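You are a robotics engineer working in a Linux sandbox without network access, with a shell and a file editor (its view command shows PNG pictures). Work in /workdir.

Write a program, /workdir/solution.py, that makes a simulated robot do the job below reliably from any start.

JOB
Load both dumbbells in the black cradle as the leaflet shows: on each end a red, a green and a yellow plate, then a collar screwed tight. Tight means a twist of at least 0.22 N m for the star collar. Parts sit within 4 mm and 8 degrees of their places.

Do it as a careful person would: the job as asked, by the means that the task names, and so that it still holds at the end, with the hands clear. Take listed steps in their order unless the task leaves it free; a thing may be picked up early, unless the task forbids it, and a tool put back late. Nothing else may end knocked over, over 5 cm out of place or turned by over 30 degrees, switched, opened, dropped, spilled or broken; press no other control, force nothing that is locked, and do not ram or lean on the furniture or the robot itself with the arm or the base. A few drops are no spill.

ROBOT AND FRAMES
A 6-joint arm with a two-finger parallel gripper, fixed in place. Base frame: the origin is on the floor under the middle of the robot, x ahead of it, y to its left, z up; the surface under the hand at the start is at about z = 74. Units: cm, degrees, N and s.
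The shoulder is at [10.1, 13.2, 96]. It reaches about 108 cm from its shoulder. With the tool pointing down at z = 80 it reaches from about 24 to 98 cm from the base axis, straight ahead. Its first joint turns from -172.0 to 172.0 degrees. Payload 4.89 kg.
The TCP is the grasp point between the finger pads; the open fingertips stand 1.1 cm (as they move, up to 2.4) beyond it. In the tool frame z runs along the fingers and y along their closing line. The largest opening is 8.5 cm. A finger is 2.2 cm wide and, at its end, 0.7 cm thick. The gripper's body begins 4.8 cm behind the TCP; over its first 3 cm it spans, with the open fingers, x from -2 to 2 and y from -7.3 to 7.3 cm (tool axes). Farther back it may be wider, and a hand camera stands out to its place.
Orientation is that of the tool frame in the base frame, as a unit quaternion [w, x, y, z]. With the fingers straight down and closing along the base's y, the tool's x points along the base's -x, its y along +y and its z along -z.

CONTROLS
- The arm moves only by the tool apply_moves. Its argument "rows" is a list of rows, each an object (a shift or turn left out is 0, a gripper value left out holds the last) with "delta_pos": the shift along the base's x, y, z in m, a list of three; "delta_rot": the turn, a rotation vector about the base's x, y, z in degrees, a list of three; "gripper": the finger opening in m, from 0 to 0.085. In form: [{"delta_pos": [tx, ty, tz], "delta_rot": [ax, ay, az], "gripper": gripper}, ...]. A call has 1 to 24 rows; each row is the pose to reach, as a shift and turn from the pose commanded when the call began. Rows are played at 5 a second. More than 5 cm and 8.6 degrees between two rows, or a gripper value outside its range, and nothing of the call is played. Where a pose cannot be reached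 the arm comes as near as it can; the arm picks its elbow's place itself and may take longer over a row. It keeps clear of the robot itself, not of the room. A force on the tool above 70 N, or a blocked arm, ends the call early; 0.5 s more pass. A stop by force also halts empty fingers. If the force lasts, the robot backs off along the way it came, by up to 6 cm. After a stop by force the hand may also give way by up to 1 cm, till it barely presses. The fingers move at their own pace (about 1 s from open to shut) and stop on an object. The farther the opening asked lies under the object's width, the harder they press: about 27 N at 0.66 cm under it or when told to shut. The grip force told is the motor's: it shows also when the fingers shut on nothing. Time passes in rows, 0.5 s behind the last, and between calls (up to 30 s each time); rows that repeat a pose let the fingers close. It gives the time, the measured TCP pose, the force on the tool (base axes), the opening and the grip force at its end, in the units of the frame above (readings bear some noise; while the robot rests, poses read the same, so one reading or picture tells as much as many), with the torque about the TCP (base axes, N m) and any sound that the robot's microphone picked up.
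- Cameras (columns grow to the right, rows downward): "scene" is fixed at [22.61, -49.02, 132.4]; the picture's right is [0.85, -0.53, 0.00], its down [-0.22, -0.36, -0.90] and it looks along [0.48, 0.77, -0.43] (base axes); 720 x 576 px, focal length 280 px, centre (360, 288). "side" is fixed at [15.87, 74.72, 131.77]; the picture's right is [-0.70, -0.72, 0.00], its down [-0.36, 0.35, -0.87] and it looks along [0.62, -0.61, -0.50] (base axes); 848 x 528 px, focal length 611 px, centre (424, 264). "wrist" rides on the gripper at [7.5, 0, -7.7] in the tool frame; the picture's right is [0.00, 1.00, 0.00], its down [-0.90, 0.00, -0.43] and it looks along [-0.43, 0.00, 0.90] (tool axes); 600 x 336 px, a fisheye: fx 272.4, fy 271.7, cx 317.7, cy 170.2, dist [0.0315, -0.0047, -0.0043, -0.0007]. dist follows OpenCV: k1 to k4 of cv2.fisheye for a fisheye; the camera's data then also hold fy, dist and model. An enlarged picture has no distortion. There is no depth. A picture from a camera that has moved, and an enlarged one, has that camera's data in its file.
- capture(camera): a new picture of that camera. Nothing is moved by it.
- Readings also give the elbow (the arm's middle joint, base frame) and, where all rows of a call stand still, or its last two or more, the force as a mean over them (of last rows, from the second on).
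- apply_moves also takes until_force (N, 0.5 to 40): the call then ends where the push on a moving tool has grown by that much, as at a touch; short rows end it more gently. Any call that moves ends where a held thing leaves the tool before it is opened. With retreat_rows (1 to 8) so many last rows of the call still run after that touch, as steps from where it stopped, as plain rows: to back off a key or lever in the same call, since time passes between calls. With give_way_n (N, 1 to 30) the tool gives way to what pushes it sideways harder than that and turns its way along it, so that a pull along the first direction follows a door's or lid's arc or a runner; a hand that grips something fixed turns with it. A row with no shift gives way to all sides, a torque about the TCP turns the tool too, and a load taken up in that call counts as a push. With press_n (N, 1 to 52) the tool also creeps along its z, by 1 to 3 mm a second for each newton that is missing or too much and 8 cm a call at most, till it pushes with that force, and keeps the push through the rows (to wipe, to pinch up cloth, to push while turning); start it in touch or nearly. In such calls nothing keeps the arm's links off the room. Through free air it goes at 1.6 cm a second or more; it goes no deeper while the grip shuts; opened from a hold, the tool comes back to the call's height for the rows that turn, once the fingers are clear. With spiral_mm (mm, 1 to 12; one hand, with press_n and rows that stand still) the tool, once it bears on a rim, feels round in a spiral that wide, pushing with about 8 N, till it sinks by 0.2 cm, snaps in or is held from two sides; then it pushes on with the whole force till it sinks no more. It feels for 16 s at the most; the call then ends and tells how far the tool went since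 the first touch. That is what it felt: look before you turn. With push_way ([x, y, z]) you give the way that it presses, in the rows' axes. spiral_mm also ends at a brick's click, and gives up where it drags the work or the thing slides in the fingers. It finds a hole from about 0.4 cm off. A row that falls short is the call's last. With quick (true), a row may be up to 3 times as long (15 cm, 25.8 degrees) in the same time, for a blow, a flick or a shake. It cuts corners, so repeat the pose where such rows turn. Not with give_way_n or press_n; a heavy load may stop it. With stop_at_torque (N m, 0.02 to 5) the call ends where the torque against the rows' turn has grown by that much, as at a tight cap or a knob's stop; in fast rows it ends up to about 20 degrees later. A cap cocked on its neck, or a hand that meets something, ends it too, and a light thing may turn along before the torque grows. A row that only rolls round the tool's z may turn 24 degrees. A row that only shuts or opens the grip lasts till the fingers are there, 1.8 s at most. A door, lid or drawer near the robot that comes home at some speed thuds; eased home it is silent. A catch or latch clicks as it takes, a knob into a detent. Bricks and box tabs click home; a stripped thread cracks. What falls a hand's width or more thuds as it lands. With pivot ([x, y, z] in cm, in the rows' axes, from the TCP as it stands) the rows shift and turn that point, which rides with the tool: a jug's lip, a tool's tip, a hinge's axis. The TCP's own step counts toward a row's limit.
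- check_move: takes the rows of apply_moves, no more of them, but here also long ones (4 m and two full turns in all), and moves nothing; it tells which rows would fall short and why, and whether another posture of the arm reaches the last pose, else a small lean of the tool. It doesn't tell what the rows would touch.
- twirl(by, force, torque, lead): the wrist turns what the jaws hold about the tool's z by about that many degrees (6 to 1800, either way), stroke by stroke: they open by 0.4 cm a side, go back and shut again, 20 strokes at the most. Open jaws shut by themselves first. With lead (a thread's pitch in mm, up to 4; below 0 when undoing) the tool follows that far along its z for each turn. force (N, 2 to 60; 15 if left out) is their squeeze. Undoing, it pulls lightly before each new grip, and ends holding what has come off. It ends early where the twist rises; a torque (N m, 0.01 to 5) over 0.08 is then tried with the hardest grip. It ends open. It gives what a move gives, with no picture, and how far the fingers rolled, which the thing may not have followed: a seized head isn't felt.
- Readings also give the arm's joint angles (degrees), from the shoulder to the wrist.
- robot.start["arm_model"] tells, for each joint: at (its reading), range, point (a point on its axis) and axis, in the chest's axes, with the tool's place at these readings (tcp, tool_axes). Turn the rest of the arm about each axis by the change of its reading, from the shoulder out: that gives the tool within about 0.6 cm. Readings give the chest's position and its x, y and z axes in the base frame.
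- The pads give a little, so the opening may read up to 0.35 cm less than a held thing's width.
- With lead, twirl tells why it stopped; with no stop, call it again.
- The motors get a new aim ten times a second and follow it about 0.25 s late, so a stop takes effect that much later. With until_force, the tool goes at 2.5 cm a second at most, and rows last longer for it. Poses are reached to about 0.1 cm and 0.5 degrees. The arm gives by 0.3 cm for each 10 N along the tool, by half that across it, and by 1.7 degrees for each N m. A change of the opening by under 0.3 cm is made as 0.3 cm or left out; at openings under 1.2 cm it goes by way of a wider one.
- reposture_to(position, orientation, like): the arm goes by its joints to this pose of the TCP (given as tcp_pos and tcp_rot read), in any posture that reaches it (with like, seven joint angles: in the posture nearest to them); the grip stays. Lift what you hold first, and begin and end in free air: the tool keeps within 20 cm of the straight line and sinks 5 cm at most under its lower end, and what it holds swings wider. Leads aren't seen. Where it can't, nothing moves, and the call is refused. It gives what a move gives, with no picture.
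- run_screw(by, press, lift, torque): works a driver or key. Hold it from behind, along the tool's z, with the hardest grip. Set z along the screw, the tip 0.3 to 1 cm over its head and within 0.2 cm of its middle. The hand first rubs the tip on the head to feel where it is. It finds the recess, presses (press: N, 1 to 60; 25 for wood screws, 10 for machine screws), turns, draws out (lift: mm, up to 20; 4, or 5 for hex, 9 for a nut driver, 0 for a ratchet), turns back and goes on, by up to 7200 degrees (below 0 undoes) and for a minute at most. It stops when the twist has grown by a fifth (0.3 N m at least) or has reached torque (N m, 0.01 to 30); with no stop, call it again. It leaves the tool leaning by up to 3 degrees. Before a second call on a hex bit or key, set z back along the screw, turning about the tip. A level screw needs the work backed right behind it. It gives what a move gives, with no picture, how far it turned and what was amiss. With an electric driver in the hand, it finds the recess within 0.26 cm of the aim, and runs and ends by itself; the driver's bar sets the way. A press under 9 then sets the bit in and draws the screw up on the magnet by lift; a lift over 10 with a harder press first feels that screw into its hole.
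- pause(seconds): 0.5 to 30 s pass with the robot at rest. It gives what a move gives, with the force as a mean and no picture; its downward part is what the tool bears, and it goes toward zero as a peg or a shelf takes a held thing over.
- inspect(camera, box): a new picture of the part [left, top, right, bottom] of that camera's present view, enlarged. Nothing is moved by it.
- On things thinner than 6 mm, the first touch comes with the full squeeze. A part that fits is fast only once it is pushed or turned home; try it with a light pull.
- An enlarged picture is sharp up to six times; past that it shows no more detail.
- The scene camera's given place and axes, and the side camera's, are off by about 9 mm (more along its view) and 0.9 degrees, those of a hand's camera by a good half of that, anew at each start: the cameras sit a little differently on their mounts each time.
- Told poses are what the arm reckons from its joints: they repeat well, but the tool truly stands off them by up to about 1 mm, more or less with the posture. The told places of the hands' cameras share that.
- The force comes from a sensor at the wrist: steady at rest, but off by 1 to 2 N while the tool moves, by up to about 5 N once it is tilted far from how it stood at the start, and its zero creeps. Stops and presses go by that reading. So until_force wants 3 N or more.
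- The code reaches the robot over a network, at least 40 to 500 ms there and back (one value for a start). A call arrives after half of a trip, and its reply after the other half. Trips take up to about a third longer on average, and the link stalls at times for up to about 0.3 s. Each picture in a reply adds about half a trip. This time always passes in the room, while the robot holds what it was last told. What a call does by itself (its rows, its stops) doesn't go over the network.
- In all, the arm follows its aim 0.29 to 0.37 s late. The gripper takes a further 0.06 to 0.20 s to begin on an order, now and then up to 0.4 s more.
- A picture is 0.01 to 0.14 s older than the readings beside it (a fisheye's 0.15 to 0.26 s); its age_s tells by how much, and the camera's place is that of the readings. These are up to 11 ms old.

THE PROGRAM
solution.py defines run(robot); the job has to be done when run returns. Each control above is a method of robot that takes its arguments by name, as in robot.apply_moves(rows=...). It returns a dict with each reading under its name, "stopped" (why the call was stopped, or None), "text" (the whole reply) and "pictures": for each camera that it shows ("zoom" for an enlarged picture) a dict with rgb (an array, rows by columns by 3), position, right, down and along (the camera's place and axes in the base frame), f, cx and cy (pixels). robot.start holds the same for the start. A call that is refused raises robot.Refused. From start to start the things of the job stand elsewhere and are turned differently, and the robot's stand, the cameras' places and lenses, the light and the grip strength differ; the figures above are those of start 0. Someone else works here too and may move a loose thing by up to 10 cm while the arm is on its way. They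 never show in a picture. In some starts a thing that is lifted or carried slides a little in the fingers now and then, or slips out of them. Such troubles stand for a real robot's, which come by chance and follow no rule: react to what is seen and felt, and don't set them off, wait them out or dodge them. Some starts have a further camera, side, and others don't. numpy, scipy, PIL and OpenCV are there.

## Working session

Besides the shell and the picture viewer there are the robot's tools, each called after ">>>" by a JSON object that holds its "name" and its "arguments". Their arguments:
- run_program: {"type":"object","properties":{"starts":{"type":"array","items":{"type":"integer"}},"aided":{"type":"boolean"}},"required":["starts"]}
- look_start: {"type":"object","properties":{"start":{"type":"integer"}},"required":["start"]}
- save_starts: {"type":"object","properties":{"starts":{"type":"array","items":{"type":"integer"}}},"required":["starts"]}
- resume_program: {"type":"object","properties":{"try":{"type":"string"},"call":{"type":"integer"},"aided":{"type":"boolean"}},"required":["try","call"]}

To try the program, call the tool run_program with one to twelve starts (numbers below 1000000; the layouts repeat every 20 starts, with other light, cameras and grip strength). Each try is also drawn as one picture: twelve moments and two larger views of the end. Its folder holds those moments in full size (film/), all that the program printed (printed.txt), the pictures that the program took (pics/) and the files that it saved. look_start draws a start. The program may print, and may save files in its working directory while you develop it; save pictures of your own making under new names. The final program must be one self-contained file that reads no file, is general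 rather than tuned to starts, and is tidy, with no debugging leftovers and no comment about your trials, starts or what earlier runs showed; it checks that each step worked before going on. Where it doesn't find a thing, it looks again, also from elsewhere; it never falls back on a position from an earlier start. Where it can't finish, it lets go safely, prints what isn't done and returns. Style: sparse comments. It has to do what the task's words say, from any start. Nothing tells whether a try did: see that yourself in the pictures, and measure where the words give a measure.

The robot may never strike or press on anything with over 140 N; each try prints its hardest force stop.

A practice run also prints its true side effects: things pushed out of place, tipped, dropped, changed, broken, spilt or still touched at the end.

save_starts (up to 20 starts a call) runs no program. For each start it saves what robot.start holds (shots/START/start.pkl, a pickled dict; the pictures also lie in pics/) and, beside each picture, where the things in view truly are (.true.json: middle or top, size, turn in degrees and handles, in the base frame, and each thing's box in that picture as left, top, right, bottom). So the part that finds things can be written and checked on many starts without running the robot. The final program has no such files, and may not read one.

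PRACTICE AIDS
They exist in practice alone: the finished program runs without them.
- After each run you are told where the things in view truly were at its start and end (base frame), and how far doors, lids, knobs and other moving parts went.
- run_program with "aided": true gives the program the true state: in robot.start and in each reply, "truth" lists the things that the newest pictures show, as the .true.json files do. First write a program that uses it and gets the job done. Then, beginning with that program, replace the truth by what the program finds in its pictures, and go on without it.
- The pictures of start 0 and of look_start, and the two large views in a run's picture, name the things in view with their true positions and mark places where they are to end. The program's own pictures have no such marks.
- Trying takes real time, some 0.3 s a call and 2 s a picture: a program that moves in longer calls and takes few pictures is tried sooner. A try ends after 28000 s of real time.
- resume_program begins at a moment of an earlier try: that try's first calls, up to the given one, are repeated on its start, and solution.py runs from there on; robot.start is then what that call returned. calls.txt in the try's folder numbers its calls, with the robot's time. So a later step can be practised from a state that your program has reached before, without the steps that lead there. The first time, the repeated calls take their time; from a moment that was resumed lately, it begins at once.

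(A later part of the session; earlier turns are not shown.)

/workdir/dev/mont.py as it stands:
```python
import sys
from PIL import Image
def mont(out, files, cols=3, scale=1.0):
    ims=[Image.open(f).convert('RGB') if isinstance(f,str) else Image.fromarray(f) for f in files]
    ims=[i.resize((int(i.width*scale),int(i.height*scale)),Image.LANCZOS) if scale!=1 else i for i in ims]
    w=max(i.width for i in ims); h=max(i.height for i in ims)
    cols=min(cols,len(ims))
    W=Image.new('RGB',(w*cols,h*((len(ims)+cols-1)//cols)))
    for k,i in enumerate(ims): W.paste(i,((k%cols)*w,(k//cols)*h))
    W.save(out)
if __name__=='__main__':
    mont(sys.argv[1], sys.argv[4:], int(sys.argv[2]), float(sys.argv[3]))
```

```bash
cd /workdir; grep -v '^$' runs/010_start0/printed.txt | paste -sd' ' | sed 's/\(stroke\|regrip\|  phi\|open t\|rot t\|al t\)/\n\1/g' | sed -E 's/rerr //; s/stop None//; s/ +/ /g; s/t=[0-9.]+ pos \[[^]]*\]//; s/gf [0-9.]+//; s/None//' | cut -c1-260; ls runs/010_start0/pics | grep png
```

```text
open  err [0.01 0. 0. ] [0. 0.1 0.1] F [-2.6, -1.5, 0.6] T [-0.02, -0.29, -0.38] w 7.16  clock: 423.6 tcp_pos: [86.09, -7.8, 84.78] tcp_rot: [0.207, -0.554, 0.68, 0.433] wrist_force: [-2.6, -1.5, 0.6] mean force: [-1.82, -1.74, 0.34] ft_torque: [-0.02, -0.29, 
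rot  err [-0.13 0.38 -0.08] [0.2 0.4 0.4] F [-2.2, -0.4, 0.4] T [-0.09, -0.21, -0.31] w 7.16  T [('dumb', [86.0, 6.7, 84.5], 180.0, 90), ('star', [86.0, -6.5, 84.5], 0.0, 90)] 
al  err [-0.14 0.35 -0.07] [0.1 0.1 0.2] F [-1.8, 0.3, -0.2] T [-0.08, -0.23, -0.2] w 7.16  T [('dumb', [86.0, 6.7, 84.5], 180.0, 90), ('star', [86.0, -6.5, 84.5], 0.0, 90)] 
stroke 0  err [0. 0.23 0.1 ] [ 0.1 -0.3 0.4] F [4.3, -4.6, 3.2] T [-0.04, -0.38, -0.3] w 5.8  axis torque -0.35 held centre [85.99 -6.05 84.6 ]  T [('dumb', [86.0, 6.7, 84.5], 180.0, 90), ('star', [86.0, -6.4, 84.5], 0.0, 90)] 
stroke 1  err [-0.01 0.2 0.16] [-0. -0.2 0.2] F [4.9, -4.1, 2.5] T [-0.07, -0.34, -0.26] w 5.75  axis torque -0.30 held centre [85.99 -5.94 84.66]  T [('dumb', [86.0, 6.8, 84.5], 180.0, 90), ('star', [86.0, -6.3, 84.5], 0.0, 90)] 
stroke 2  err [0.01 0.17 0.13] [ 0. -0.1 0.5] F [4.4, -4.3, 2.0] T [-0.07, -0.39, -0.28] w 5.75  axis torque -0.36 held centre [86. -5.87 84.63]  T [('dumb', [86.0, 6.8, 84.5], 180.0, 90), ('star', [86.0, -6.2, 84.5], 180.0, 90)] 
stroke 3  err [0. 0.24 0.14] [0.1 0.1 0.3] F [3.2, -3.6, 3.2] T [-0.09, -0.32, -0.25] w 5.8  axis torque -0.30 held centre [85.99 -5.7 84.64]  T [('dumb', [86.0, 6.8, 84.5], 180.0, 90), ('star', [86.0, -6.1, 84.5], 180.0, 90)] 
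stroke 4  err [0. 0.24 0.17] [ 0.3 -0.2 0.4] F [2.4, -3.8, 3.5] T [-0.05, -0.31, -0.24] w 5.75  axis torque -0.29 held centre [85.99 -5.6 84.67]  T [('dumb', [86.0, 6.8, 84.5], 180.0, 90), ('star', [86.0, -6.0, 84.5], -180.0, 90)] 
stroke 5  err [0. 0.21 0.2 ] [ 0.3 -0.1 0.4] F [3.4, -3.7, 4.7] T [0.01, -0.34, -0.25] w 5.71  axis torque -0.31 held centre [85.99 -5.53 84.71]  T [('dumb', [86.0, 6.8, 84.5], 180.0, 90), ('star', [86.0, -5.9, 84.5], 0.0, 90)] 
stroke 6  err [0.01 0.28 0.11] [-0. 0.1 0.3] F [4.7, -4.7, 3.6] T [0.01, -0.33, -0.28] w 5.8  axis torque -0.30 held centre [86. -5.36 84.61]  T [('dumb', [86.0, 6.8, 84.5], 180.0, 90), ('star', [86.0, -5.8, 84.5], 0.0, 90)] 
stroke 7  err [0. 0.23 0.19] [ 0.2 -0.1 0.5] F [1.2, -3.4, 6.0] T [0.02, -0.26, -0.2] w 5.75  axis torque -0.25 held centre [85.99 -5.31 84.69]  T [('dumb', [86.0, 6.8, 84.5], 180.0, 90), ('star', [86.0, -5.7, 84.5], 0.0, 90)] 
stroke 8  err [0.02 0.24 0.16] [ 0. -0.2 0.6] F [3.9, -4.0, 4.0] T [0.0, -0.29, -0.17] w 5.71  axis torque -0.26 held centre [86. -5.2 84.66]  T [('dumb', [86.0, 6.8, 84.5], 180.0, 90), ('star', [86.0, -5.6, 84.5], 180.0, 90)] 
stroke 9  err [0.01 0.22 0.18] [-0. -0.2 0.2] F [4.1, -4.5, 3.6] T [-0.05, -0.36, -0.25] w 5.75  axis torque -0.33 held centre [86.01 -5.12 84.68]  T [('dumb', [86.0, 6.8, 84.5], 180.0, 90), ('star', [86.0, -5.5, 84.5], 180.0, 90)] 
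stroke 10  err [-0.03 0.19 0.16] [ 0.3 -0.3 0.3] F [4.1, -5.0, 3.4] T [-0.06, -0.4, -0.28] w 5.75  axis torque -0.37 held centre [85.96 -5.05 84.66]  T [('dumb', [86.0, 6.8, 84.5], 180.0, 90), ('star', [86.0, -5.4, 84.5], 180.0, 90)] 
stroke 11  err [0.01 0.23 0.13] [ 0.1 -0. 0.5] F [3.2, -4.5, 4.0] T [-0.07, -0.36, -0.29] w 5.71  axis torque -0.34 held centre [86. -4.91 84.63]  T [('dumb', [86.0, 6.8, 84.5], 180.0, 90), ('star', [86.0, -5.3, 84.5], 0.0, 90)] 
stroke 12  err [0.03 0.23 0.12] [0.1 0.2 0.4] F [2.9, -4.7, 3.7] T [-0.01, -0.42, -0.29] w 5.8  axis torque -0.40 held centre [86.02 -4.81 84.62]  T [('dumb', [86.0, 6.8, 84.5], 180.0, 90), ('star', [86.0, -5.2, 84.5], 0.0, 90)] 
stroke 13  err [0.01 0.25 0.14] [0.2 0. 0.4] F [2.7, -4.6, 4.0] T [0.0, -0.43, -0.33] w 5.75  axis torque -0.41 held centre [86. -4.69 84.64]  T [('dumb', [86.0, 6.8, 84.5], 180.0, 90), ('star', [86.0, -5.1, 84.5], 0.0, 90)] 
stroke 14  err [0.01 0.2 0.14] [ 0.2 -0.3 0.4] F [4.2, -5.1, 3.0] T [-0.04, -0.35, -0.27] w 5.71  axis torque -0.32 held centre [86. -4.64 84.64]  T [('dumb', [86.0, 6.8, 84.5], 180.0, 90), ('star', [86.0, -5.0, 84.5], 180.0, 90)] 
stroke 15  err [0. 0.28 0.12] [ 0.3 -0. 0.1] F [5.2, -3.0, 4.0] T [0.05, -0.42, -0.59] w 5.8  axis torque -0.38 held centre [86. -4.46 84.62]  T [('dumb', [86.0, 6.8, 84.5], 180.0, 90), ('star', [86.0, -4.9, 84.5], 180.0, 90)] 
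regrip 16  err [-0.14 0.4 0.06] [-0.4 0. 0.4] F [-1.2, 0.6, 4.1] T [-0.17, -0.05, -0.26] w 5.75  axis torque -0.03 held centre [85.85 -4.5 84.55]  T [('dumb', [86.0, 6.8, 84.5], 180.0, 90), ('star', [86.0, -4.9, 84.5], -180.0, 90)] 
 phi 50  err [-0.09 0.26 0.09] [-0. 0. 0.6] F [0.2, -2.8, 5.3] T [-0.16, -0.18, -0.23] w 5.75  axis torque -0.15 held centre [85.89 -4.52 84.58]  T [('dumb', [86.0, 6.8, 84.5], 180.0, 90), ('star', [86.0, -4.9, 84.5], 180.0, 90)] 
 phi 40  err [-0.09 0.29 0.09] [-0.1 0.1 0.5] F [1.1, -2.4, 5.5] T [-0.12, -0.2, -0.18] w 5.75  axis torque -0.17 held centre [85.9 -4.47 84.59]  T [('dumb', [86.0, 6.8, 84.5], 180.0, 90), ('star', [86.0, -4.9, 84.5], 180.0, 90)] 
 phi 30  err [-0.08 0.28 0.13] [-0.2 -0.1 0.1] F [3.3, -4.3, 4.1] T [0.0, -0.3, -0.4] w 5.75  axis torque -0.26 held centre [85.92 -4.47 84.62]  T [('dumb', [86.0, 6.8, 84.5], 180.0, 90), ('star', [86.0, -4.8, 84.5], 180.0, 90)] 
 phi 20  err [-0.05 0.29 0.14] [ 0.2 -0.3 0.2] F [2.5, -3.0, 4.4] T [0.08, -0.48, -0.61] w 5.75  axis torque -0.45 held centre [85.95 -4.46 84.65]  T [('dumb', [86.0, 6.8, 84.5], 180.0, 90), ('star', [86.0, -4.8, 84.5], -180.0, 90)] 
 phi 10  err [-0.04 0.29 0.15] [ 0.1 -0.1 0.1] F [4.2, -2.3, 3.6] T [0.06, -0.39, -0.55] w 5.75  axis torque -0.35 held centre [85.96 -4.46 84.65]  T [('dumb', [86.0, 6.8, 84.5], 180.0, 90), ('star', [86.0, -4.8, 84.5], 180.0, 90)] 
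 phi 0  err [0. 0.28 0.16] [ 0.2 -0.3 0.1] F [3.5, -2.1, 4.6] T [0.02, -0.44, -0.57] w 5.75  axis torque -0.41 held centre [86. -4.47 84.66]  T [('dumb', [86.0, 6.8, 84.5], 180.0, 90), ('star', [86.0, -4.8, 84.5], -180.0, 90)] 
regrip 17  err [-0.15 0.32 0.07] [-0.2 -0.2 0. ] F [1.1, -2.4, 4.7] T [-0.1, -0.11, -0.28] w 5.75  axis torque -0.08 held centre [85.85 -4.48 84.56]  T [('dumb', [86.0, 6.8, 84.5], 180.0, 90), ('star', [86.0, -4.8, 84.5], -180.0, 90)] 
 phi 50  err [-0.12 0.29 0.1 ] [-0.1 -0.1 0.2] F [0.5, -3.5, 4.6] T [-0.03, -0.22, -0.31] w 5.75  axis torque -0.19 held centre [85.87 -4.46 84.59]  T [('dumb', [86.0, 6.8, 84.5], 180.0, 90), ('star', [86.0, -4.8, 84.5], -180.0, 90)] 
 phi 40  err [-0.12 0.3 0.1 ] [ 0. -0.1 0.1] F [0.2, -1.8, 4.7] T [-0.02, -0.26, -0.36] w 5.75  axis torque -0.24 held centre [85.88 -4.45 84.6 ]  T [('dumb', [86.0, 6.8, 84.5], 180.0, 90), ('star', [86.0, -4.8, 84.5], -180.0, 90)] 
 phi 30  err [-0.11 0.3 0.15] [0. 0.1 0. ] F [-0.4, -2.7, 3.9] T [-0.02, -0.33, -0.62] w 5.75  axis torque -0.32 held centre [85.89 -4.45 84.65]  T [('dumb', [86.0, 6.8, 84.5], 180.0, 90), ('star', [86.0, -4.7, 84.5], 0.0, 90)] 
 phi 20  err [-0.07 0.31 0.16] [-0. -0.1 0.1] F [5.1, -2.1, 4.5] T [0.05, -0.35, -0.55] w 5.75  axis torque -0.30 held centre [85.93 -4.44 84.66]  T [('dumb', [86.0, 6.8, 84.5], 180.0, 90), ('star', [86.0, -4.7, 84.5], 0.0, 90)] 
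 phi 10  err [-0.03 0.3 0.15] [ 0.3 -0.2 0. ] F [3.9, -2.6, 3.1] T [0.03, -0.54, -0.55] w 5.75  axis torque -0.51 held centre [85.97 -4.45 84.65]  T [('dumb', [86.0, 6.8, 84.5], 180.0, 90), ('star', [86.0, -4.7, 84.5], 0.0, 90)] 
 phi 0  err [-0.03 0.31 0.19] [ 0.3 -0.5 0.2] F [3.4, -2.7, 4.2] T [-0.01, -0.58, -0.5] w 5.75  axis torque -0.55 held centre [85.97 -4.44 84.7 ]  T [('dumb', [86.0, 6.8, 84.5], 180.0, 90), ('star', [86.0, -4.7, 84.5], 0.0, 90)] 
regrip 18  err [-0.2 0.26 0.12] [-0.4 -0. 0. ] F [-1.2, -3.5, 5.1] T [-0.01, -0.09, -0.45] w 5.8  axis torque -0.06 held centre [85.8 -4.44 84.61]  T [('dumb', [86.0, 6.8, 84.5], 180.0, 90), ('star', [86.0, -4.7, 84.5], 0.0, 90)] 
 phi 50  err [-0.19 0.32 0.14] [-0.1 -0.6 0.3] F [-0.6, -2.8, 4.6] T [-0.01, -0.55, -0.41] w 5.8  axis torque -0.52 held centre [85.8 -4.43 84.64]  T [('dumb', [86.0, 6.8, 84.5], 180.0, 90), ('star', [86.0, -4.7, 84.5], 0.0, 90)] 
 phi 40  err [-0.15 0.33 0.15] [ 0.2 -0.3 0.2] F [0.6, -1.6, 5.7] T [-0.06, -0.37, -0.38] w 5.75  axis torque -0.34 held centre [85.85 -4.42 84.66]  T [('dumb', [86.0, 6.8, 84.5], 180.0, 90), ('star', [86.0, -4.7, 84.5], 0.0, 90)] 
 phi 30  err [-0.14 0.29 0.21] [0.1 0.2 0.1] F [-0.4, -2.3, 6.0] T [0.1, -0.25, -0.5] w 5.56  axis torque -0.23 held centre [85.86 -4.46 84.71]  T [('dumb', [86.0, 6.8, 84.5], 180.0, 90), ('star', [86.0, -4.7, 84.5], 0.0, 90)] 
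 phi 20  err [-0.08 0.24 0.19] [0. 0.2 0.2] F [2.7, -3.7, 4.2] T [0.03, -0.22, -0.49] w 5.31  axis torque -0.19 held centre [85.91 -4.51 84.69]  T [('dumb', [86.0, 6.8, 84.5], 180.0, 90), ('star', [86.0, -4.7, 84.5], 0.0, 90)] 
 phi 10  err [-0.08 0.26 0.29] [ 0.1 -0.5 0.3] F [1.0, -3.8, 6.9] T [-0.1, -0.5, -0.28] w 5.17  axis torque -0.48 held centre [85.92 -4.49 84.79]  T [('dumb', [86.0, 6.8, 84.5], 180.0, 90), ('star', [86.0, -4.7, 84.5], 0.0, 90)] 
 phi 0  err [-0.02 0.28 0.29] [-0. -0.7 0.3] F [1.5, -4.0, 6.1] T [-0.01, -0.69, -0.28] w 5.17  axis torque -0.68 held centre [85.98 -4.47 84.79]  T [('dumb', [86.0, 6.9, 84.5], 180.0, 90), ('star', [86.0, -4.6, 84.5], 0.0, 90)] 
regrip 19  err [-0.23 0.15 0.12] [-0.2 -0.4 0.2] F [-0.1, -5.7, 3.1] T [-0.01, -0.24, -0.51] w 5.21  axis torque -0.22 held centre [85.77 -4.45 84.62]  T [('dumb', [86.0, 6.9, 84.5], -180.0, 90), ('star', [86.0, -4.6, 84.5], 0.0, 90)] 
 phi 50  err [-0.2 0.32 0.15] [-0.3 -0.5 0.3] F [0.8, -3.1, 4.5] T [-0.1, -0.38, -0.28] w 5.21  axis torque -0.35 held centre [85.79 -4.43 84.64]  T [('dumb', [86.0, 6.9, 84.5], 180.0, 90), ('star', [86.0, -4.6, 84.5], 0.0, 90)] 
 phi 40  err [-0.16 0.32 0.18] [-0.1 -0.8 0.4] F [0.4, -1.8, 5.2] T [-0.2, -0.42, -0.24] w 5.21  axis torque -0.39 held centre [85.84 -4.43 84.69]  T [('dumb', [86.0, 6.9, 84.5], 180.0, 90), ('star', [86.0, -4.6, 84.5], 0.0, 90)] 
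 phi 30  err [-0.11 0.36 0.21] [-0. -0.8 0.5] F [-0.2, -1.2, 4.5] T [-0.09, -0.6, -0.29] w 5.21  axis torque -0.58 held centre [85.89 -4.39 84.71]  T [('dumb', [86.0, 6.9, 84.5], 180.0, 90), ('star', [86.0, -4.6, 84.5], 0.0, 90)] 
 phi 20  err [-0.07 0.34 0.21] [ 0.1 -0.5 0.4] F [-0.4, 0.3, 6.1] T [-0.13, -0.54, -0.24] w 5.21  axis torque -0.53 held centre [85.92 -4.41 84.72]  T [('dumb', [86.0, 6.9, 84.5], 180.0, 90), ('star', [86.0, -4.6, 84.5], 0.0, 90)] 
 phi 10  err [-0.03 0.34 0.23] [ 0.2 -0.7 0.5] F [1.9, -1.7, 5.4] T [-0.07, -0.58, -0.33] w 5.21  axis torque -0.56 held centre [85.97 -4.41 84.73]  T [('dumb', [86.0, 6.9, 84.5], 180.0, 90), ('star', [86.0, -4.6, 84.5], 0.0, 90)] 
 phi 0  err [0.01 0.35 0.25] [ 0.1 -0.7 0.4] F [-0.1, -1.7, 6.6] T [-0.08, -0.75, -0.31] w 5.21  axis torque -0.75 held centre [86.01 -4.4 84.75]  T [('dumb', [86.0, 6.9, 84.5], 180.0, 90), ('star', [86.0, -4.6, 84.5], 0.0, 90)] 
regrip 20  err [-0.2 0.17 0.12] [-0.4 -0.2 0.2] F [-1.3, -3.5, 3.8] T [-0.11, -0.36, -0.33] w 5.17  axis torque -0.34 held centre [85.8 -4.43 84.61]  T [('dumb', [86.0, 6.9, 84.5], -180.0, 90), ('star', [86.0, -4.6, 84.5], 0.0, 90)] 
 phi 50  err [-0.15 0.36 0.13] [-0.2 -0.4 0.3] F [0.0, -2.5, 4.2] T [-0.07, -0.38, -0.33] w 5.17  axis torque -0.35 held centre [85.84 -4.39 84.62]  T [('dumb', [86.0, 6.9, 84.5], -180.0, 90), ('star', [86.0, -4.6, 84.5], 0.0, 90)] 
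 phi 40  err [-0.14 0.34 0.14] [-0.1 -0.7 0.4] F [1.6, 0.5, 4.1] T [-0.03, -0.44, -0.26] w 5.17  axis torque -0.41 held centre [85.86 -4.41 84.65]  T [('dumb', [86.0, 6.9, 84.5], 180.0, 90), ('star', [86.0, -4.5, 84.5], 0.0, 90)] 
 phi 30  err [-0.09 0.36 0.19] [ 0.1 -0.3 0.4] F [1.0, -0.8, 3.5] T [-0.01, -0.64, -0.3] w 5.17  axis torque -0.62 held centre [85.9 -4.39 84.69]  T [('dumb', [86.0, 7.0, 84.5], -180.0, 90), ('star', [86.0, -4.5, 84.5], 0.0, 90)] 
 phi 20  err [-0.05 0.37 0.18] [ 0.1 -0.4 0.5] F [0.4, 0.2, 6.2] T [0.02, -0.53, -0.29] w 5.17  axis torque -0.51 held centre [85.94 -4.38 84.69]  T [('dumb', [86.0, 7.0, 84.5], -180.0, 90), ('star', [86.0, -4.5, 84.5], 0.0, 90)] 
 phi 10  err [-0.05 0.38 0.19] [ 0.2 -0.6 0.4] F [3.4, -1.7, 4.7] T [0.0, -0.59, -0.25] w 5.17  axis torque -0.56 held centre [85.95 -4.37 84.69]  T [('dumb', [86.0, 7.0, 84.5], -180.0, 90), ('star', [86.0, -4.5, 84.5], 0.0, 90)] 
 phi 0  err [0. 0.36 0.18] [ 0.2 -0.7 0.4] F [3.5, -2.0, 4.0] T [0.05, -0.65, -0.23] w 5.17  axis torque -0.62 held centre [86. -4.39 84.68]  T [('dumb', [86.0, 7.0, 84.5], -180.0, 90), ('star', [86.0, -4.5, 84.5], 3.0, 90)] 
regrip 21  err [-0.22 0.14 0.11] [-0.3 -0.3 -0. ] F [-3.0, -4.8, 3.5] T [-0.05, -0.33, -0.47] w 5.21  axis torque -0.32 held centre [85.79 -4.36 84.6 ]  T [('dumb', [86.0, 7.0, 84.5], -180.0, 90), ('star', [86.0, -4.5, 84.5], 0.0, 90)] 
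 phi 50  err [-0.19 0.38 0.13] [-0.2 -0.4 0.2] F [-1.8, 1.4, 4.7] T [-0.1, -0.36, -0.41] w 5.21  axis torque -0.34 held centre [85.8 -4.37 84.62]  T [('dumb', [86.0, 7.0, 84.5], -180.0, 90), ('star', [86.0, -4.5, 84.5], 180.0, 90)] 
 phi 40  err [-0.16 0.37 0.19] [-0.1 -0.4 0.3] F [-3.3, 2.7, 6.4] T [-0.11, -0.49, -0.35] w 5.21  axis torque -0.48 held centre [85.84 -4.38 84.69]  T [('dumb', [86.0, 7.0, 84.5], -1.0, 90), ('star', [86.0, -4.5, 84.5], 180.0, 90)] 
 phi 30  err [-0.13 0.36 0.21] [ 0. -0.9 0.3] F [-0.2, -0.1, 5.9] T [-0.07, -0.63, -0.27] w 5.21  axis torque -0.61 held centre [85.87 -4.39 84.71]  T [('dumb', [86.0, 7.0, 84.5], 0.0, 90), ('star', [86.0, -4.5, 84.5], 180.0, 90)] 
 phi 20  err [-0.09 0.35 0.21] [ 0.1 -0.4 0.3] F [-0.1, 0.4, 6.6] T [-0.03, -0.5, -0.26] w 5.21  axis torque -0.48 held centre [85.91 -4.4 84.72]  T [('dumb', [86.0, 7.0, 84.5], 0.0, 90), ('star', [86.0, -4.5, 84.5], 180.0, 90)] 
 phi 10  err [-0.05 0.35 0.24] [-0. -0.6 0.3] F [2.5, -1.1, 5.3] T [-0.11, -0.59, -0.23] w 5.21  axis torque -0.56 held centre [85.95 -4.4 84.74]  T [('dumb', [86.0, 7.0, 84.5], 0.0, 90), ('star', [86.0, -4.5, 84.5], 180.0, 90)] 
 phi 0  err [-0.02 0.33 0.24] [ 0. -0.6 0.3] F [1.1, -0.5, 7.0] T [-0.19, -0.7, -0.45] w 5.17  axis torque -0.69 held centre [85.98 -4.42 84.74]  T [('dumb', [86.0, 7.0, 84.5], 0.0, 90), ('star', [86.0, -4.5, 84.5], 180.0, 90)] 
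open  err [-0.01 0.33 0.25] [-0. -0.5 0.2] F [-2.4, 0.1, 0.7] T [-0.15, -0.28, -0.24] w 6.99  T [('dumb', [86.0, 7.0, 84.5], 0.0, 90), ('star', [86.0, -4.5, 84.5], 180.0, 90)]
279_zoom.png
280_side.png
291_zoom.png
293_zoom.png
299_zoom.png
305_zoom.png
311_zoom.png
324_zoom.png
332_zoom.png
341_zoom.png
349_zoom.png
358_zoom.png
366_zoom.png
369_zoom.png
```

```bash
cd /workdir; P=runs/010_start0/pics; python3 dev/mont.py /tmp/m.png 4 0.6 $P/291_zoom.png $P/311_zoom.png $P/324_zoom.png $P/332_zoom.png $P/341_zoom.png $P/349_zoom.png $P/358_zoom.png $P/369_zoom.png; cat dev/vis0.py dev/kin0.py dev/fitcr2.py dev/fitp.py; python3 - <<'E'
import pickle
d=pickle.load(open('shots/0/start.pkl','rb'))
print(d['arm_model'])
print({k:v for k,v in d['pictures']['wrist'].items() if k!='rgb'})
E
```

```text
import numpy as np, cv2
from scipy.spatial.transform import Rotation as Rot

class View:
    def __init__(s, pic):
        s.rgb = np.ascontiguousarray(pic['rgb'])
        s.pos = np.array(pic['position'], float)
        u, _, vt = np.linalg.svd(np.array([pic['right'], pic['down'], pic['along']], float))
        s.axes = u @ vt
        s.f = np.array([pic['f'], pic.get('fy', pic['f'])], float)
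        s.c = np.array([pic['cx'], pic['cy']], float) - 0.5
        s.dist = np.array(pic['dist']) if pic.get('model') == 'fisheye' else None
        s.h, s.w = s.rgb.shape[:2]
    def project(s, P, eye=np.zeros(6)):
        q = ((np.asarray(P, float) - s.pos) @ s.axes.T - eye[:3]) @ Rot.from_rotvec(eye[3:], degrees=True).as_matrix()
        if s.dist is None:
            return q[..., :2] / np.maximum(q[..., 2:], 1e-2) * s.f + s.c
        r = np.hypot(q[..., 0], q[..., 1]) + 1e-9
        t = np.arctan2(r, q[..., 2]); t2 = t*t
        d = t * (1 + t2*(s.dist[0] + t2*(s.dist[1] + t2*(s.dist[2] + t2*s.dist[3]))))
        return q[..., :2] * (d / r)[..., None] * s.f + s.c

def sample(img, uv):
    sh = uv.shape[:-1]
    m = uv.reshape(-1, uv.shape[-2], 2).astype(np.float32)
    out = cv2.remap(img, m[..., 0], m[..., 1], cv2.INTER_LINEAR, borderMode=cv2.BORDER_REPLICATE)
    return out.reshape(sh + img.shape[2:])

def outline(view, parts, eye, hide=(), gap=5.0, margin=3):
    V = np.concatenate(parts); uv = view.project(V, eye).astype(np.float32)
    hulls, o = [], 0
    for p in parts:
        hulls.append(o + cv2.convexHull(uv[o:o + len(p)], returnPoints=False)[:, 0]); o += len(p)
    mask = np.zeros((view.h, view.w), np.uint8)
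    for h in hulls:
        cv2.fillConvexPoly(mask, np.round(np.clip(uv[h], -1e4, 1e4) * 16).astype(np.int32), 1, shift=4)
    for p in hide:
        cv2.fillConvexPoly(mask, cv2.convexHull(np.round(np.clip(view.project(p, eye), -1e4, 1e4) * 16).astype(np.int32)), 1, shift=4)
    A, B, T, N = [], [], [], []
    for h in hulls:
        a, b = h, np.roll(h, -1)
        e = uv[b] - uv[a]; L = np.linalg.norm(e, axis=1) + 1e-9
        n = np.c_[e[:, 1], -e[:, 0]] / L[:, None]
        n *= np.sign(((uv[a] - uv[h].mean(0)) * n).sum(1))[:, None]
        cum = np.r_[0, np.cumsum(L)]
        at = np.arange(gap / 2, min(cum[-1], 5000), gap)
        k = np.searchsorted(cum, at, 'right') - 1
        A.append(a[k]); B.append(b[k]); T.append((at - cum[k]) / L[k]); N.append(n[k])
    A, B, T, N = map(np.concatenate, (A, B, T, N))
    pts = view.project(V[A] + (V[B] - V[A]) * T[:, None], eye)
    ok = (pts > 4).all(1) & (pts < [view.w - 5, view.h - 5]).all(1)
    for d in (1.6, margin + 1.5):
        q = np.clip(np.round(pts + N * d).astype(int), 0, [view.w - 1, view.h - 1])
        ok &= mask[q[:, 1], q[:, 0]] == 0
    return A[ok], B[ok], T[ok], N[ok], pts[ok]

def edges(img, pts, N, reach, signed=True):
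    s = np.arange(-reach - 1, reach + 1.01, 0.5)
    tan = np.c_[-N[:, 1], N[:, 0]]
    prof = sum(sample(img, pts[:, None] + N[:, None] * s[None, :, None] + tan[:, None] * k) for k in (-1.5, 0, 1.5)) / 3
    g = prof[:, 4:] - prof[:, :-4]; s = s[2:-2]
    if g.ndim == 3: g = np.linalg.norm(g, axis=2)
    elif not signed: g = abs(g)
    k = np.clip(np.argmax(g * np.exp(-0.5 * (s / reach) ** 2), 1), 1, len(s) - 2)
    i = np.arange(len(k))
    for _ in range(2):
        k = np.clip(k + (g[i, k + 1] > g[i, k]) - (g[i, k - 1] > g[i, k]).astype(int), 1, len(s) - 2)
    a, b, c = g[i, k - 1], g[i, k], g[i, k + 1]
    return s[k] + np.clip(0.25 * (a - c) / np.minimum(a - 2 * b + c, -1e-6), -0.5, 0.5), b

def fit(model, x0, sig, views, imgs, reaches, floor, hide=lambda v: (), signed=True, verbose=False):
    x0 = np.array(x0, float); x = x0.copy(); sig = np.array(sig, float); free = np.nonzero(sig)[0]
    for reach in reaches:
        parts, eye = model(x); obs = []
        for v, img in zip(views, imgs):
            A, B, T, N, pts = outline(v, parts, eye, hide(v))
            if len(A) == 0: continue
            d, g = edges(img, pts, N, reach, signed)
            obs.append((v, A, B, T, N, pts + N * d[:, None], np.clip(g / floor - 0.5, 0, 1)))
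        def res(x):
            parts, eye = model(x); V = np.concatenate(parts)
            return np.concatenate([((v.project(V[A] + (V[B] - V[A]) * T[:, None], eye) - q) * N).sum(1) for v, A, B, T, N, q, w in obs])
        r = res(x); w0 = np.concatenate([o[-1] for o in obs])
        J = np.stack([(res(x + np.eye(len(x))[k] * 1e-3) - r) / 1e-3 for k in free], 1)
        dx = np.zeros(len(free))
        for _ in range(8):
            w = w0 / (1 + ((r + J @ dx) / (0.15 * reach + 0.3)) ** 2) * 0.1
            dx = -np.linalg.solve(J.T @ (J * w[:, None]) + np.diag(sig[free] ** -2), J.T @ (w * r) + (x - x0)[free] / sig[free] ** 2)
        x[free] += dx; r = r + J @ dx
        if verbose: print(reach, len(r), 'inl', (w0 * (abs(r) < 1.5)).mean().round(2), 'med', np.median(abs(r[w0 > .5])).round(2))
    return x, (w0 * (abs(r) < 1.5)).mean()

def box(c, size):
    return np.array([[i, j, k] for i in (-.5, .5) for j in (-.5, .5) for k in (-.5, .5)]) * size + c
def draw(v, parts, eye, hide=(), col=(255,0,255), img=None, sc=1):
    img = cv2.resize(v.rgb,None,fx=sc,fy=sc,interpolation=cv2.INTER_CUBIC) if img is None else img
    for p in outline(v, parts, eye, hide, gap=3/sc)[4]:
        q=np.round((p+.5)*sc-.5).astype(int)
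        img[q[1], q[0]] = col
    return img
from base0 import *
class Kin:
    def __init__(s, start):
        m = start['arm_model']; k = [i for i, a in enumerate(m['axis']) if np.any(a)]
        s.k = k
        C = np.array(start['chest axes'], float).T; o = np.array(start['chest position'], float)
        s.at = np.array(m['at'])[k]; s.lim = np.array(m['range'])[k]
        s.pt = np.array(m['point'])[k] @ C.T + o; s.ax = np.array(m['axis'])[k] @ C.T
        s.ax /= np.linalg.norm(s.ax, axis=1)[:, None]
        s.tcp = C @ m['tcp'] + o; s.R = C @ np.array(m['tool_axes']).T
    def fk(s, q):
        Rs = Rot.from_rotvec(s.ax * np.radians(q - s.at)[:, None]).as_matrix()
        R, t = np.eye(3), np.zeros(3); pts, axs = [], []
        for r, p, a in zip(Rs, s.pt, s.ax):
            pts.append(R @ p + t); axs.append(R @ a)
            t = t + R @ (p - r @ p); R = R @ r
        return R @ s.tcp + t, R @ s.R, np.array(pts), np.array(axs)
    def ik(s, p, R, q):
        q = np.array(q, float)
        for _ in range(60):
            p1, R1, pts, axs = s.fk(q)
            e = np.r_[p - p1, 30 * Rot.from_matrix(R @ R1.T).as_rotvec()]
            if np.linalg.norm(e) < 0.02: return q
            J = np.r_[np.cross(axs, p1 - pts).T, 30 * axs.T]
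            d = np.degrees(np.linalg.solve(J.T @ J + 0.5 * np.eye(6), J.T @ e))
            q = np.clip(q + d * min(1, 20 / abs(d).max()), s.lim[:, 0], s.lim[:, 1])
        return None
exec(open('fitcr.py').read().split("x0=[")[0])
S3=pickle.load(open('../runs/003_start0/shots.pkl','rb'))
ex=[View(s['pictures']['zoom']) for s in S3 if s['name'] in('topz','leaf2','cradle2','bar')]+[View(s['pictures']['zoom']) for s in S if s['name']=='finger'][:1]+[View(s['pictures']['zoom']) for s in S if s['name']=='rack'][2:3]+[View(s['pictures']['zoom']) for s in S if s['name']=='bar'][:2]
Vs+=ex*2
imgs=[(v.rgb.astype(np.float32).mean(2)/255) for v in Vs]
x=np.load('cr.npy'); x[4:17]*=0.94; x[19]=-.4
sig=np.array([1,1,0,1]+[1]*13+[1]*6,float)*3
x,sc=fit(model,x,sig,Vs,imgs,[15,10,6,6,4,3,3,2],.1,verbose=True)
print(dict(zip(names,x.round(2).tolist())),x[17:])
sig[2]=3
x,sc=fit(model,x,sig,Vs,imgs,[4,3,3,2],.1,verbose=True)
print(dict(zip(names,x.round(2).tolist())),x[17:])
np.save('cr2.npy',x)
mont('../pics/m.png',[draw(v,*model(x)) for v in ex[:6]],3,1)
exec(open('fitcr.py').read().split("x0=[")[0])
cr=np.load('cr2.npy'); eye=cr[17:]
def lathe(prof,n=32):
    a=np.arange(n)*2*np.pi/n
    return np.array([[r*np.cos(t),h,r*np.sin(t)] for h,r in prof for t in a])
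def barm(q):
    x,y,z,yaw,L,rt,rh,f0,f1,rf,ch,roll=q
    parts=[lathe([(-L,rt-ch),(-L+ch,rt),(L-ch,rt),(L,rt-ch)]),lathe([(-f0,rh),(f0,rh)])]
    for s in(-1,1): parts.append(lathe([(s*f0,rf),(s*f1,rf)],6))
    R=Rot.from_euler('z',yaw,degrees=True).as_matrix()
    return [p@R.T+[x,y,z] for p in parts],eye
B=[View(s['pictures']['zoom']) for s in S if s['name']=='bar']
def feat(v):
    f=cv2.GaussianBlur(v.rgb.astype(np.float32),(0,0),.8)+8
    l=np.log(f); return np.dstack([l.mean(2)*.5,(l[...,0]-l[...,2])*1.5])
out=[]
for vs,x0 in((B[:2],[70.7,-17.1,76.1,-9]),(B[2:],[60.5,36.4,76.1,7])):
    x=x0+[13.1,1.25,1.5,6,6.7,2.42,.2,0]
    x,sc=fit(barm,x,[1,1,0,3,1,.2,.2,.5,.5,0,0.1,0],vs,[feat(v) for v in vs],[6,4,3,3,2],.1)
    print(x,sc)
    out+=[draw(v,*barm(x),sc=1.5) for v in vs]
mont('../pics/m.png',out,2,1)
def colm(q):
    x,y,z,yaw,rh,H,rk,dk,h0,h1=q
    sw=lambda p:p[:,[0,2,1]]
    parts=[sw(lathe([(0,rh),(H,rh)]))]+[sw(lathe([(h0,rk),(h1,rk)],16))+[dk*np.cos(t),dk*np.sin(t),0] for t in np.arange(6)*np.pi/3]
    R=Rot.from_euler('z',yaw,degrees=True).as_matrix()
    return [p@R.T+[x,y,z] for p in parts],eye
S3=pickle.load(open('../runs/003_start0/shots.pkl','rb'))
vs=[View(s['pictures']['zoom']) for s in S3 if s['name'] in('collar','topz')]+[Vs[i] for i in (1,7,8,11)]
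x,sc=fit(colm,[67.2,16,74,65,2,1.8,.6,2.3,0.1,1.7],[1,1,0,5,.2,0,.2,.2,.2,.2],vs,[feat(v) for v in vs],[6,4,3,3,2],.1)
print(x,sc)
out=[]
for v in vs:
    c=np.clip(v.project([67.2,16,75],eye),150,450).astype(int)*2
    out.append(draw(v,*colm(x),sc=2)[c[1]-300:c[1]+300,c[0]-300:c[0]+300])
mont('../pics/m2.png',out,3,1)
{'at': [-17.13, 5.58, 0.0, 90.22, 95.81, 90.0, -17.1], 'range': [[-170.0, 170.0], [-95.0, 112.0], [0.0, 0.0], [2.0, 164.0], [-66.0, 273.0], [-170.0, 170.0], [-175.0, 175.0]], 'point': [[6.0, 0.0, 0.0], [10.06, 13.19, 0.0], [10.06, 13.19, 0.0], [10.15, -0.55, 42.3], [47.42, -12.03, 38.33], [51.16, 0.1, 38.33], [60.72, -2.84, 28.34]], 'axis': [[0.0, 0.0, 1.0], [0.2945, 0.9556, 0.0], [0.0, 0.0, 0.0], [0.2945, 0.9556, 0.0], [-0.2945, -0.9556, 0.0], [-0.9556, 0.2945, -0.0001], [0.0001, 0.0, -1.0]], 'slides': [False, False, False, False, False, False, False], 'tcp': [60.72, -2.84, 14.13], 'tool_axes': [[-1.0, 0.0004, -0.0001], [0.0004, 1.0, 0.0], [0.0001, 0.0, -1.0]]}
{'position': array([ 53.21,  -2.75, 117.91]), 'right': array([ 1.5e-03,  1.0e+00, -3.0e-04]), 'down': array([ 0.9021, -0.0013,  0.4315]), 'along': array([ 4.315e-01, -9.000e-04, -9.021e-01]), 'f': 272.4, 'cx': 317.7, 'cy': 170.2, 'fy': 271.7, 'dist': array([ 0.0315, -0.0047, -0.0043, -0.0007]), 'model': 'fisheye', 'age_s': 0.227}
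```

View /tmp/m.png

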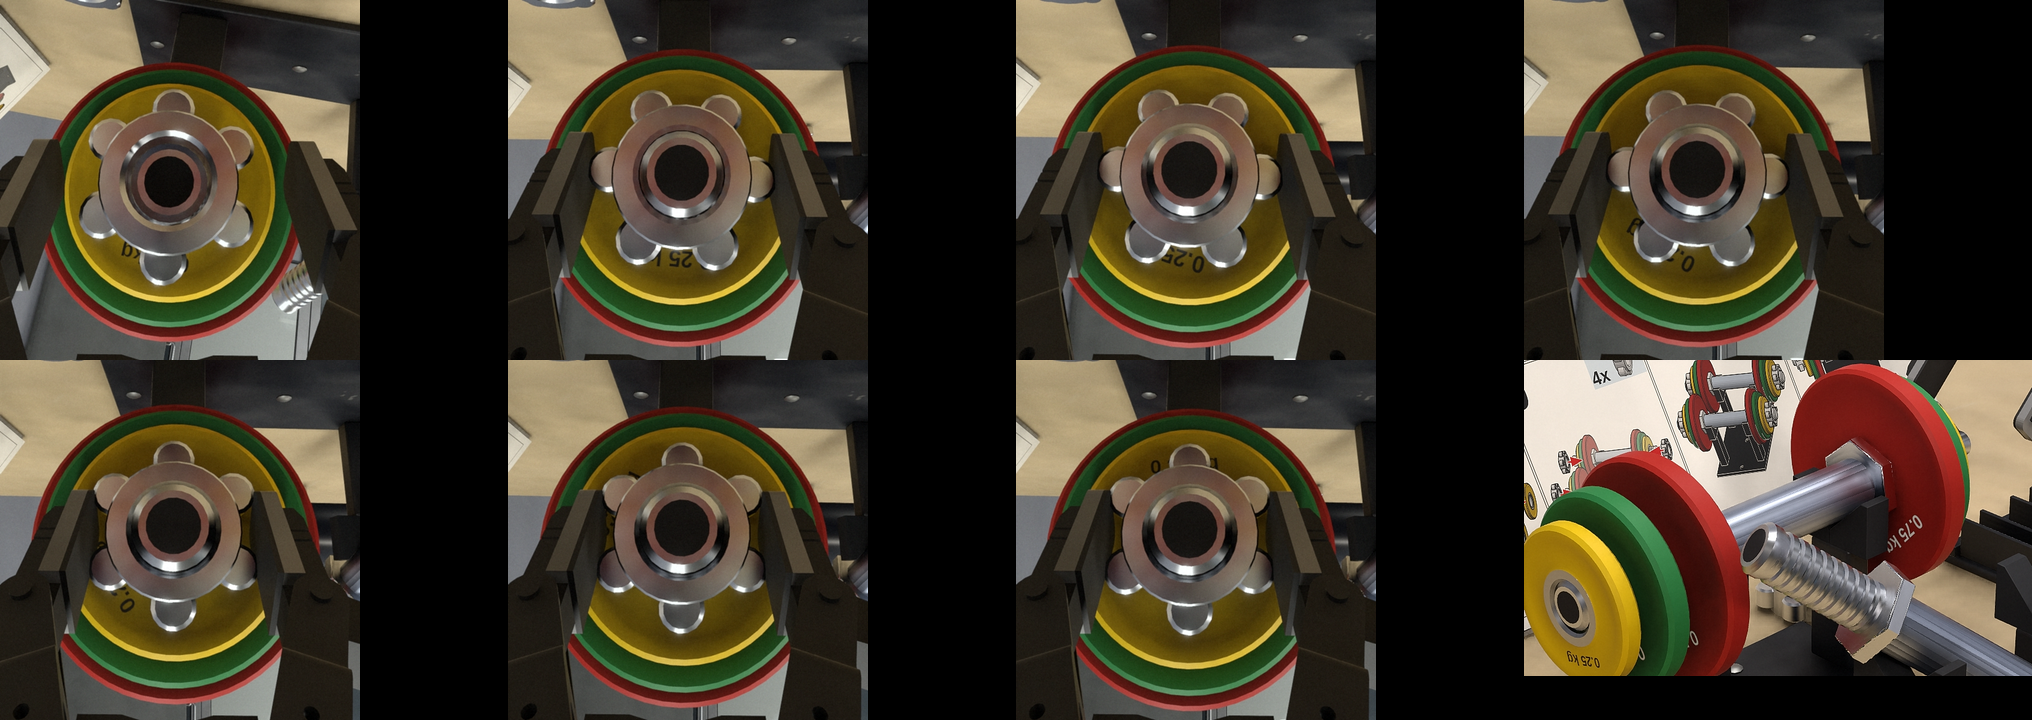

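```bash
cd /workdir; ls shots/0/pics; python3 dev/mont.py /tmp/m.png 4 0.8 $(for i in $(seq 0 19); do ls shots/$i/pics/*wrist.png; done); python3 - <<'E'
import json,glob,numpy as np,pickle
for i in range(20):
    T={}
    for f in glob.glob(f'shots/{i}/pics/*.true.json'):
        for t in json.load(open(f))['things']: T[(t['name'],tuple(t['centre']))]=t
    reds=np.array([t['centre'][:2] for t in T.values() if 'plate' in t['name']])
    m=reds.mean(0); u=np.linalg.svd(reds-m)[2][0]; u*=np.sign(u[1]); yaw=np.degrees(np.arctan2(-u[0],u[1]))
    ex=np.array([u[1],-u[0]]); c=m-7.5*ex
    rel=lambda p:(round((np.array(p[:2])-c)@ex),round((np.array(p[:2])-c)@u))
    d=pickle.load(open(f'shots/{i}/start.pkl','rb'))
    print(i,len(reds),c.round(1),round(yaw),'bars',[rel(t['centre']) for t in T.values() if 'bar' in t['name']],'col',[rel(t['centre']) for t in T.values() if 'collar' in t['name']],'tcp',rel(d['tcp_pos']),d['tcp_pos'][2],'side' in d['pictures'], set(t['name'] for t in T.values())-{'dumbbell bar','star collar','large red plate','medium green plate','small yellow plate'})
E
```

```text
000_scene.json
000_scene.png
000_scene.true.json
000_side.json
000_side.png
000_side.true.json
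000_wrist.json
000_wrist.png
000_wrist.true.json
0 12 [79.  7.] 0 bars [(-18, 29), (-8, -24)] col [(13, -9), (-12, 9)] tcp (-18, -10) 110.13 True set()
1 12 [74. -8.] 0 bars [(-17, 26), (-6, -24)] col [(-18, 0), (3, 13)] tcp (-42, -26) 107.85 True set()
2 12 [69. -8.] 0 bars [(-17, 19), (-14, -32)] col [(12, -11), (-3, 14)] tcp (-26, -20) 104.28 True set()
3 12 [69. -3.] 0 bars [(-11, 30), (-14, -32)] col [(7, -12), (-3, 34)] tcp (-13, 7) 109.84 True set()
4 12 [79.  7.] 0 bars [(-16, 24), (-14, -27)] col [(-17, -6), (-5, 18)] tcp (-29, 3) 108.46 True set()
5 12 [74.  2.] 0 bars [(-12, 30), (-19, -27)] col [(-11, -13), (-3, 19)] tcp (-26, -27) 102.68 True set()
6 12 [84.  2.] 0 bars [(-14, 30), (-14, -26)] col [(13, -12), (12, 11)] tcp (-30, 29) 107.98 True set()
7 12 [79. -8.] 0 bars [(-13, 22), (-14, -28)] col [(-20, -4), (5, 13)] tcp (-23, 8) 107.14 True set()
8 12 [79. -8.] 0 bars [(-8, 30), (-15, -23)] col [(-4, -13), (-21, 8)] tcp (-27, 28) 108.34 True set()
9 12 [84.  7.] 0 bars [(-17, 26), (-10, -23)] col [(18, -11), (-1, 11)] tcp (-47, 28) 106.97 True set()
10 12 [ 50.2 -54.4] -45 bars [(-8, 27), (-7, -29)] col [(-12, -10), (17, 11)] tcp (-40, -28) 104.23 True set()
11 12 [79. -3.] 0 bars [(-17, 24), (-12, -29)] col [(15, -11), (-7, 21)] tcp (-36, -21) 104.29 True set()
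12 12 [74.  7.] 0 bars [(-7, 27), (-3, -23)] col [(-15, -22), (-18, 27)] tcp (-33, 15) 112.3 True set()
13 12 [74. -8.] 0 bars [(-14, 28), (-15, -30)] col [(-17, -8), (-18, 7)] tcp (-19, 17) 105.53 True set()
14 12 [69. -3.] 0 bars [(-10, 25), (-16, -31)] col [(-5, -27), (20, 1)] tcp (-13, -22) 110.38 True set()
15 12 [79.  2.] 0 bars [(-16, 30), (-8, -31)] col [(-4, -12), (-5, 16)] tcp (-24, 18) 111.31 True set()
16 12 [ 74. -13.] 0 bars [(-17, 27), (-17, -30)] col [(-6, -18), (10, 12)] tcp (-28, -15) 109.18 True set()
17 12 [69.  2.] 0 bars [(-13, 25), (-19, -20)] col [(8, -13), (-17, 3)] tcp (-23, 24) 109.42 True set()
18 12 [79.  2.] 0 bars [(-14, 26), (-19, -30)] col [(-3, -20), (4, 12)] tcp (-29, -27) 104.34 True set()
19 12 [79.  7.] 0 bars [(-13, 29), (-16, -22)] col [(11, -13), (-18, 10)] tcp (-28, -44) 106.07 True set()
```

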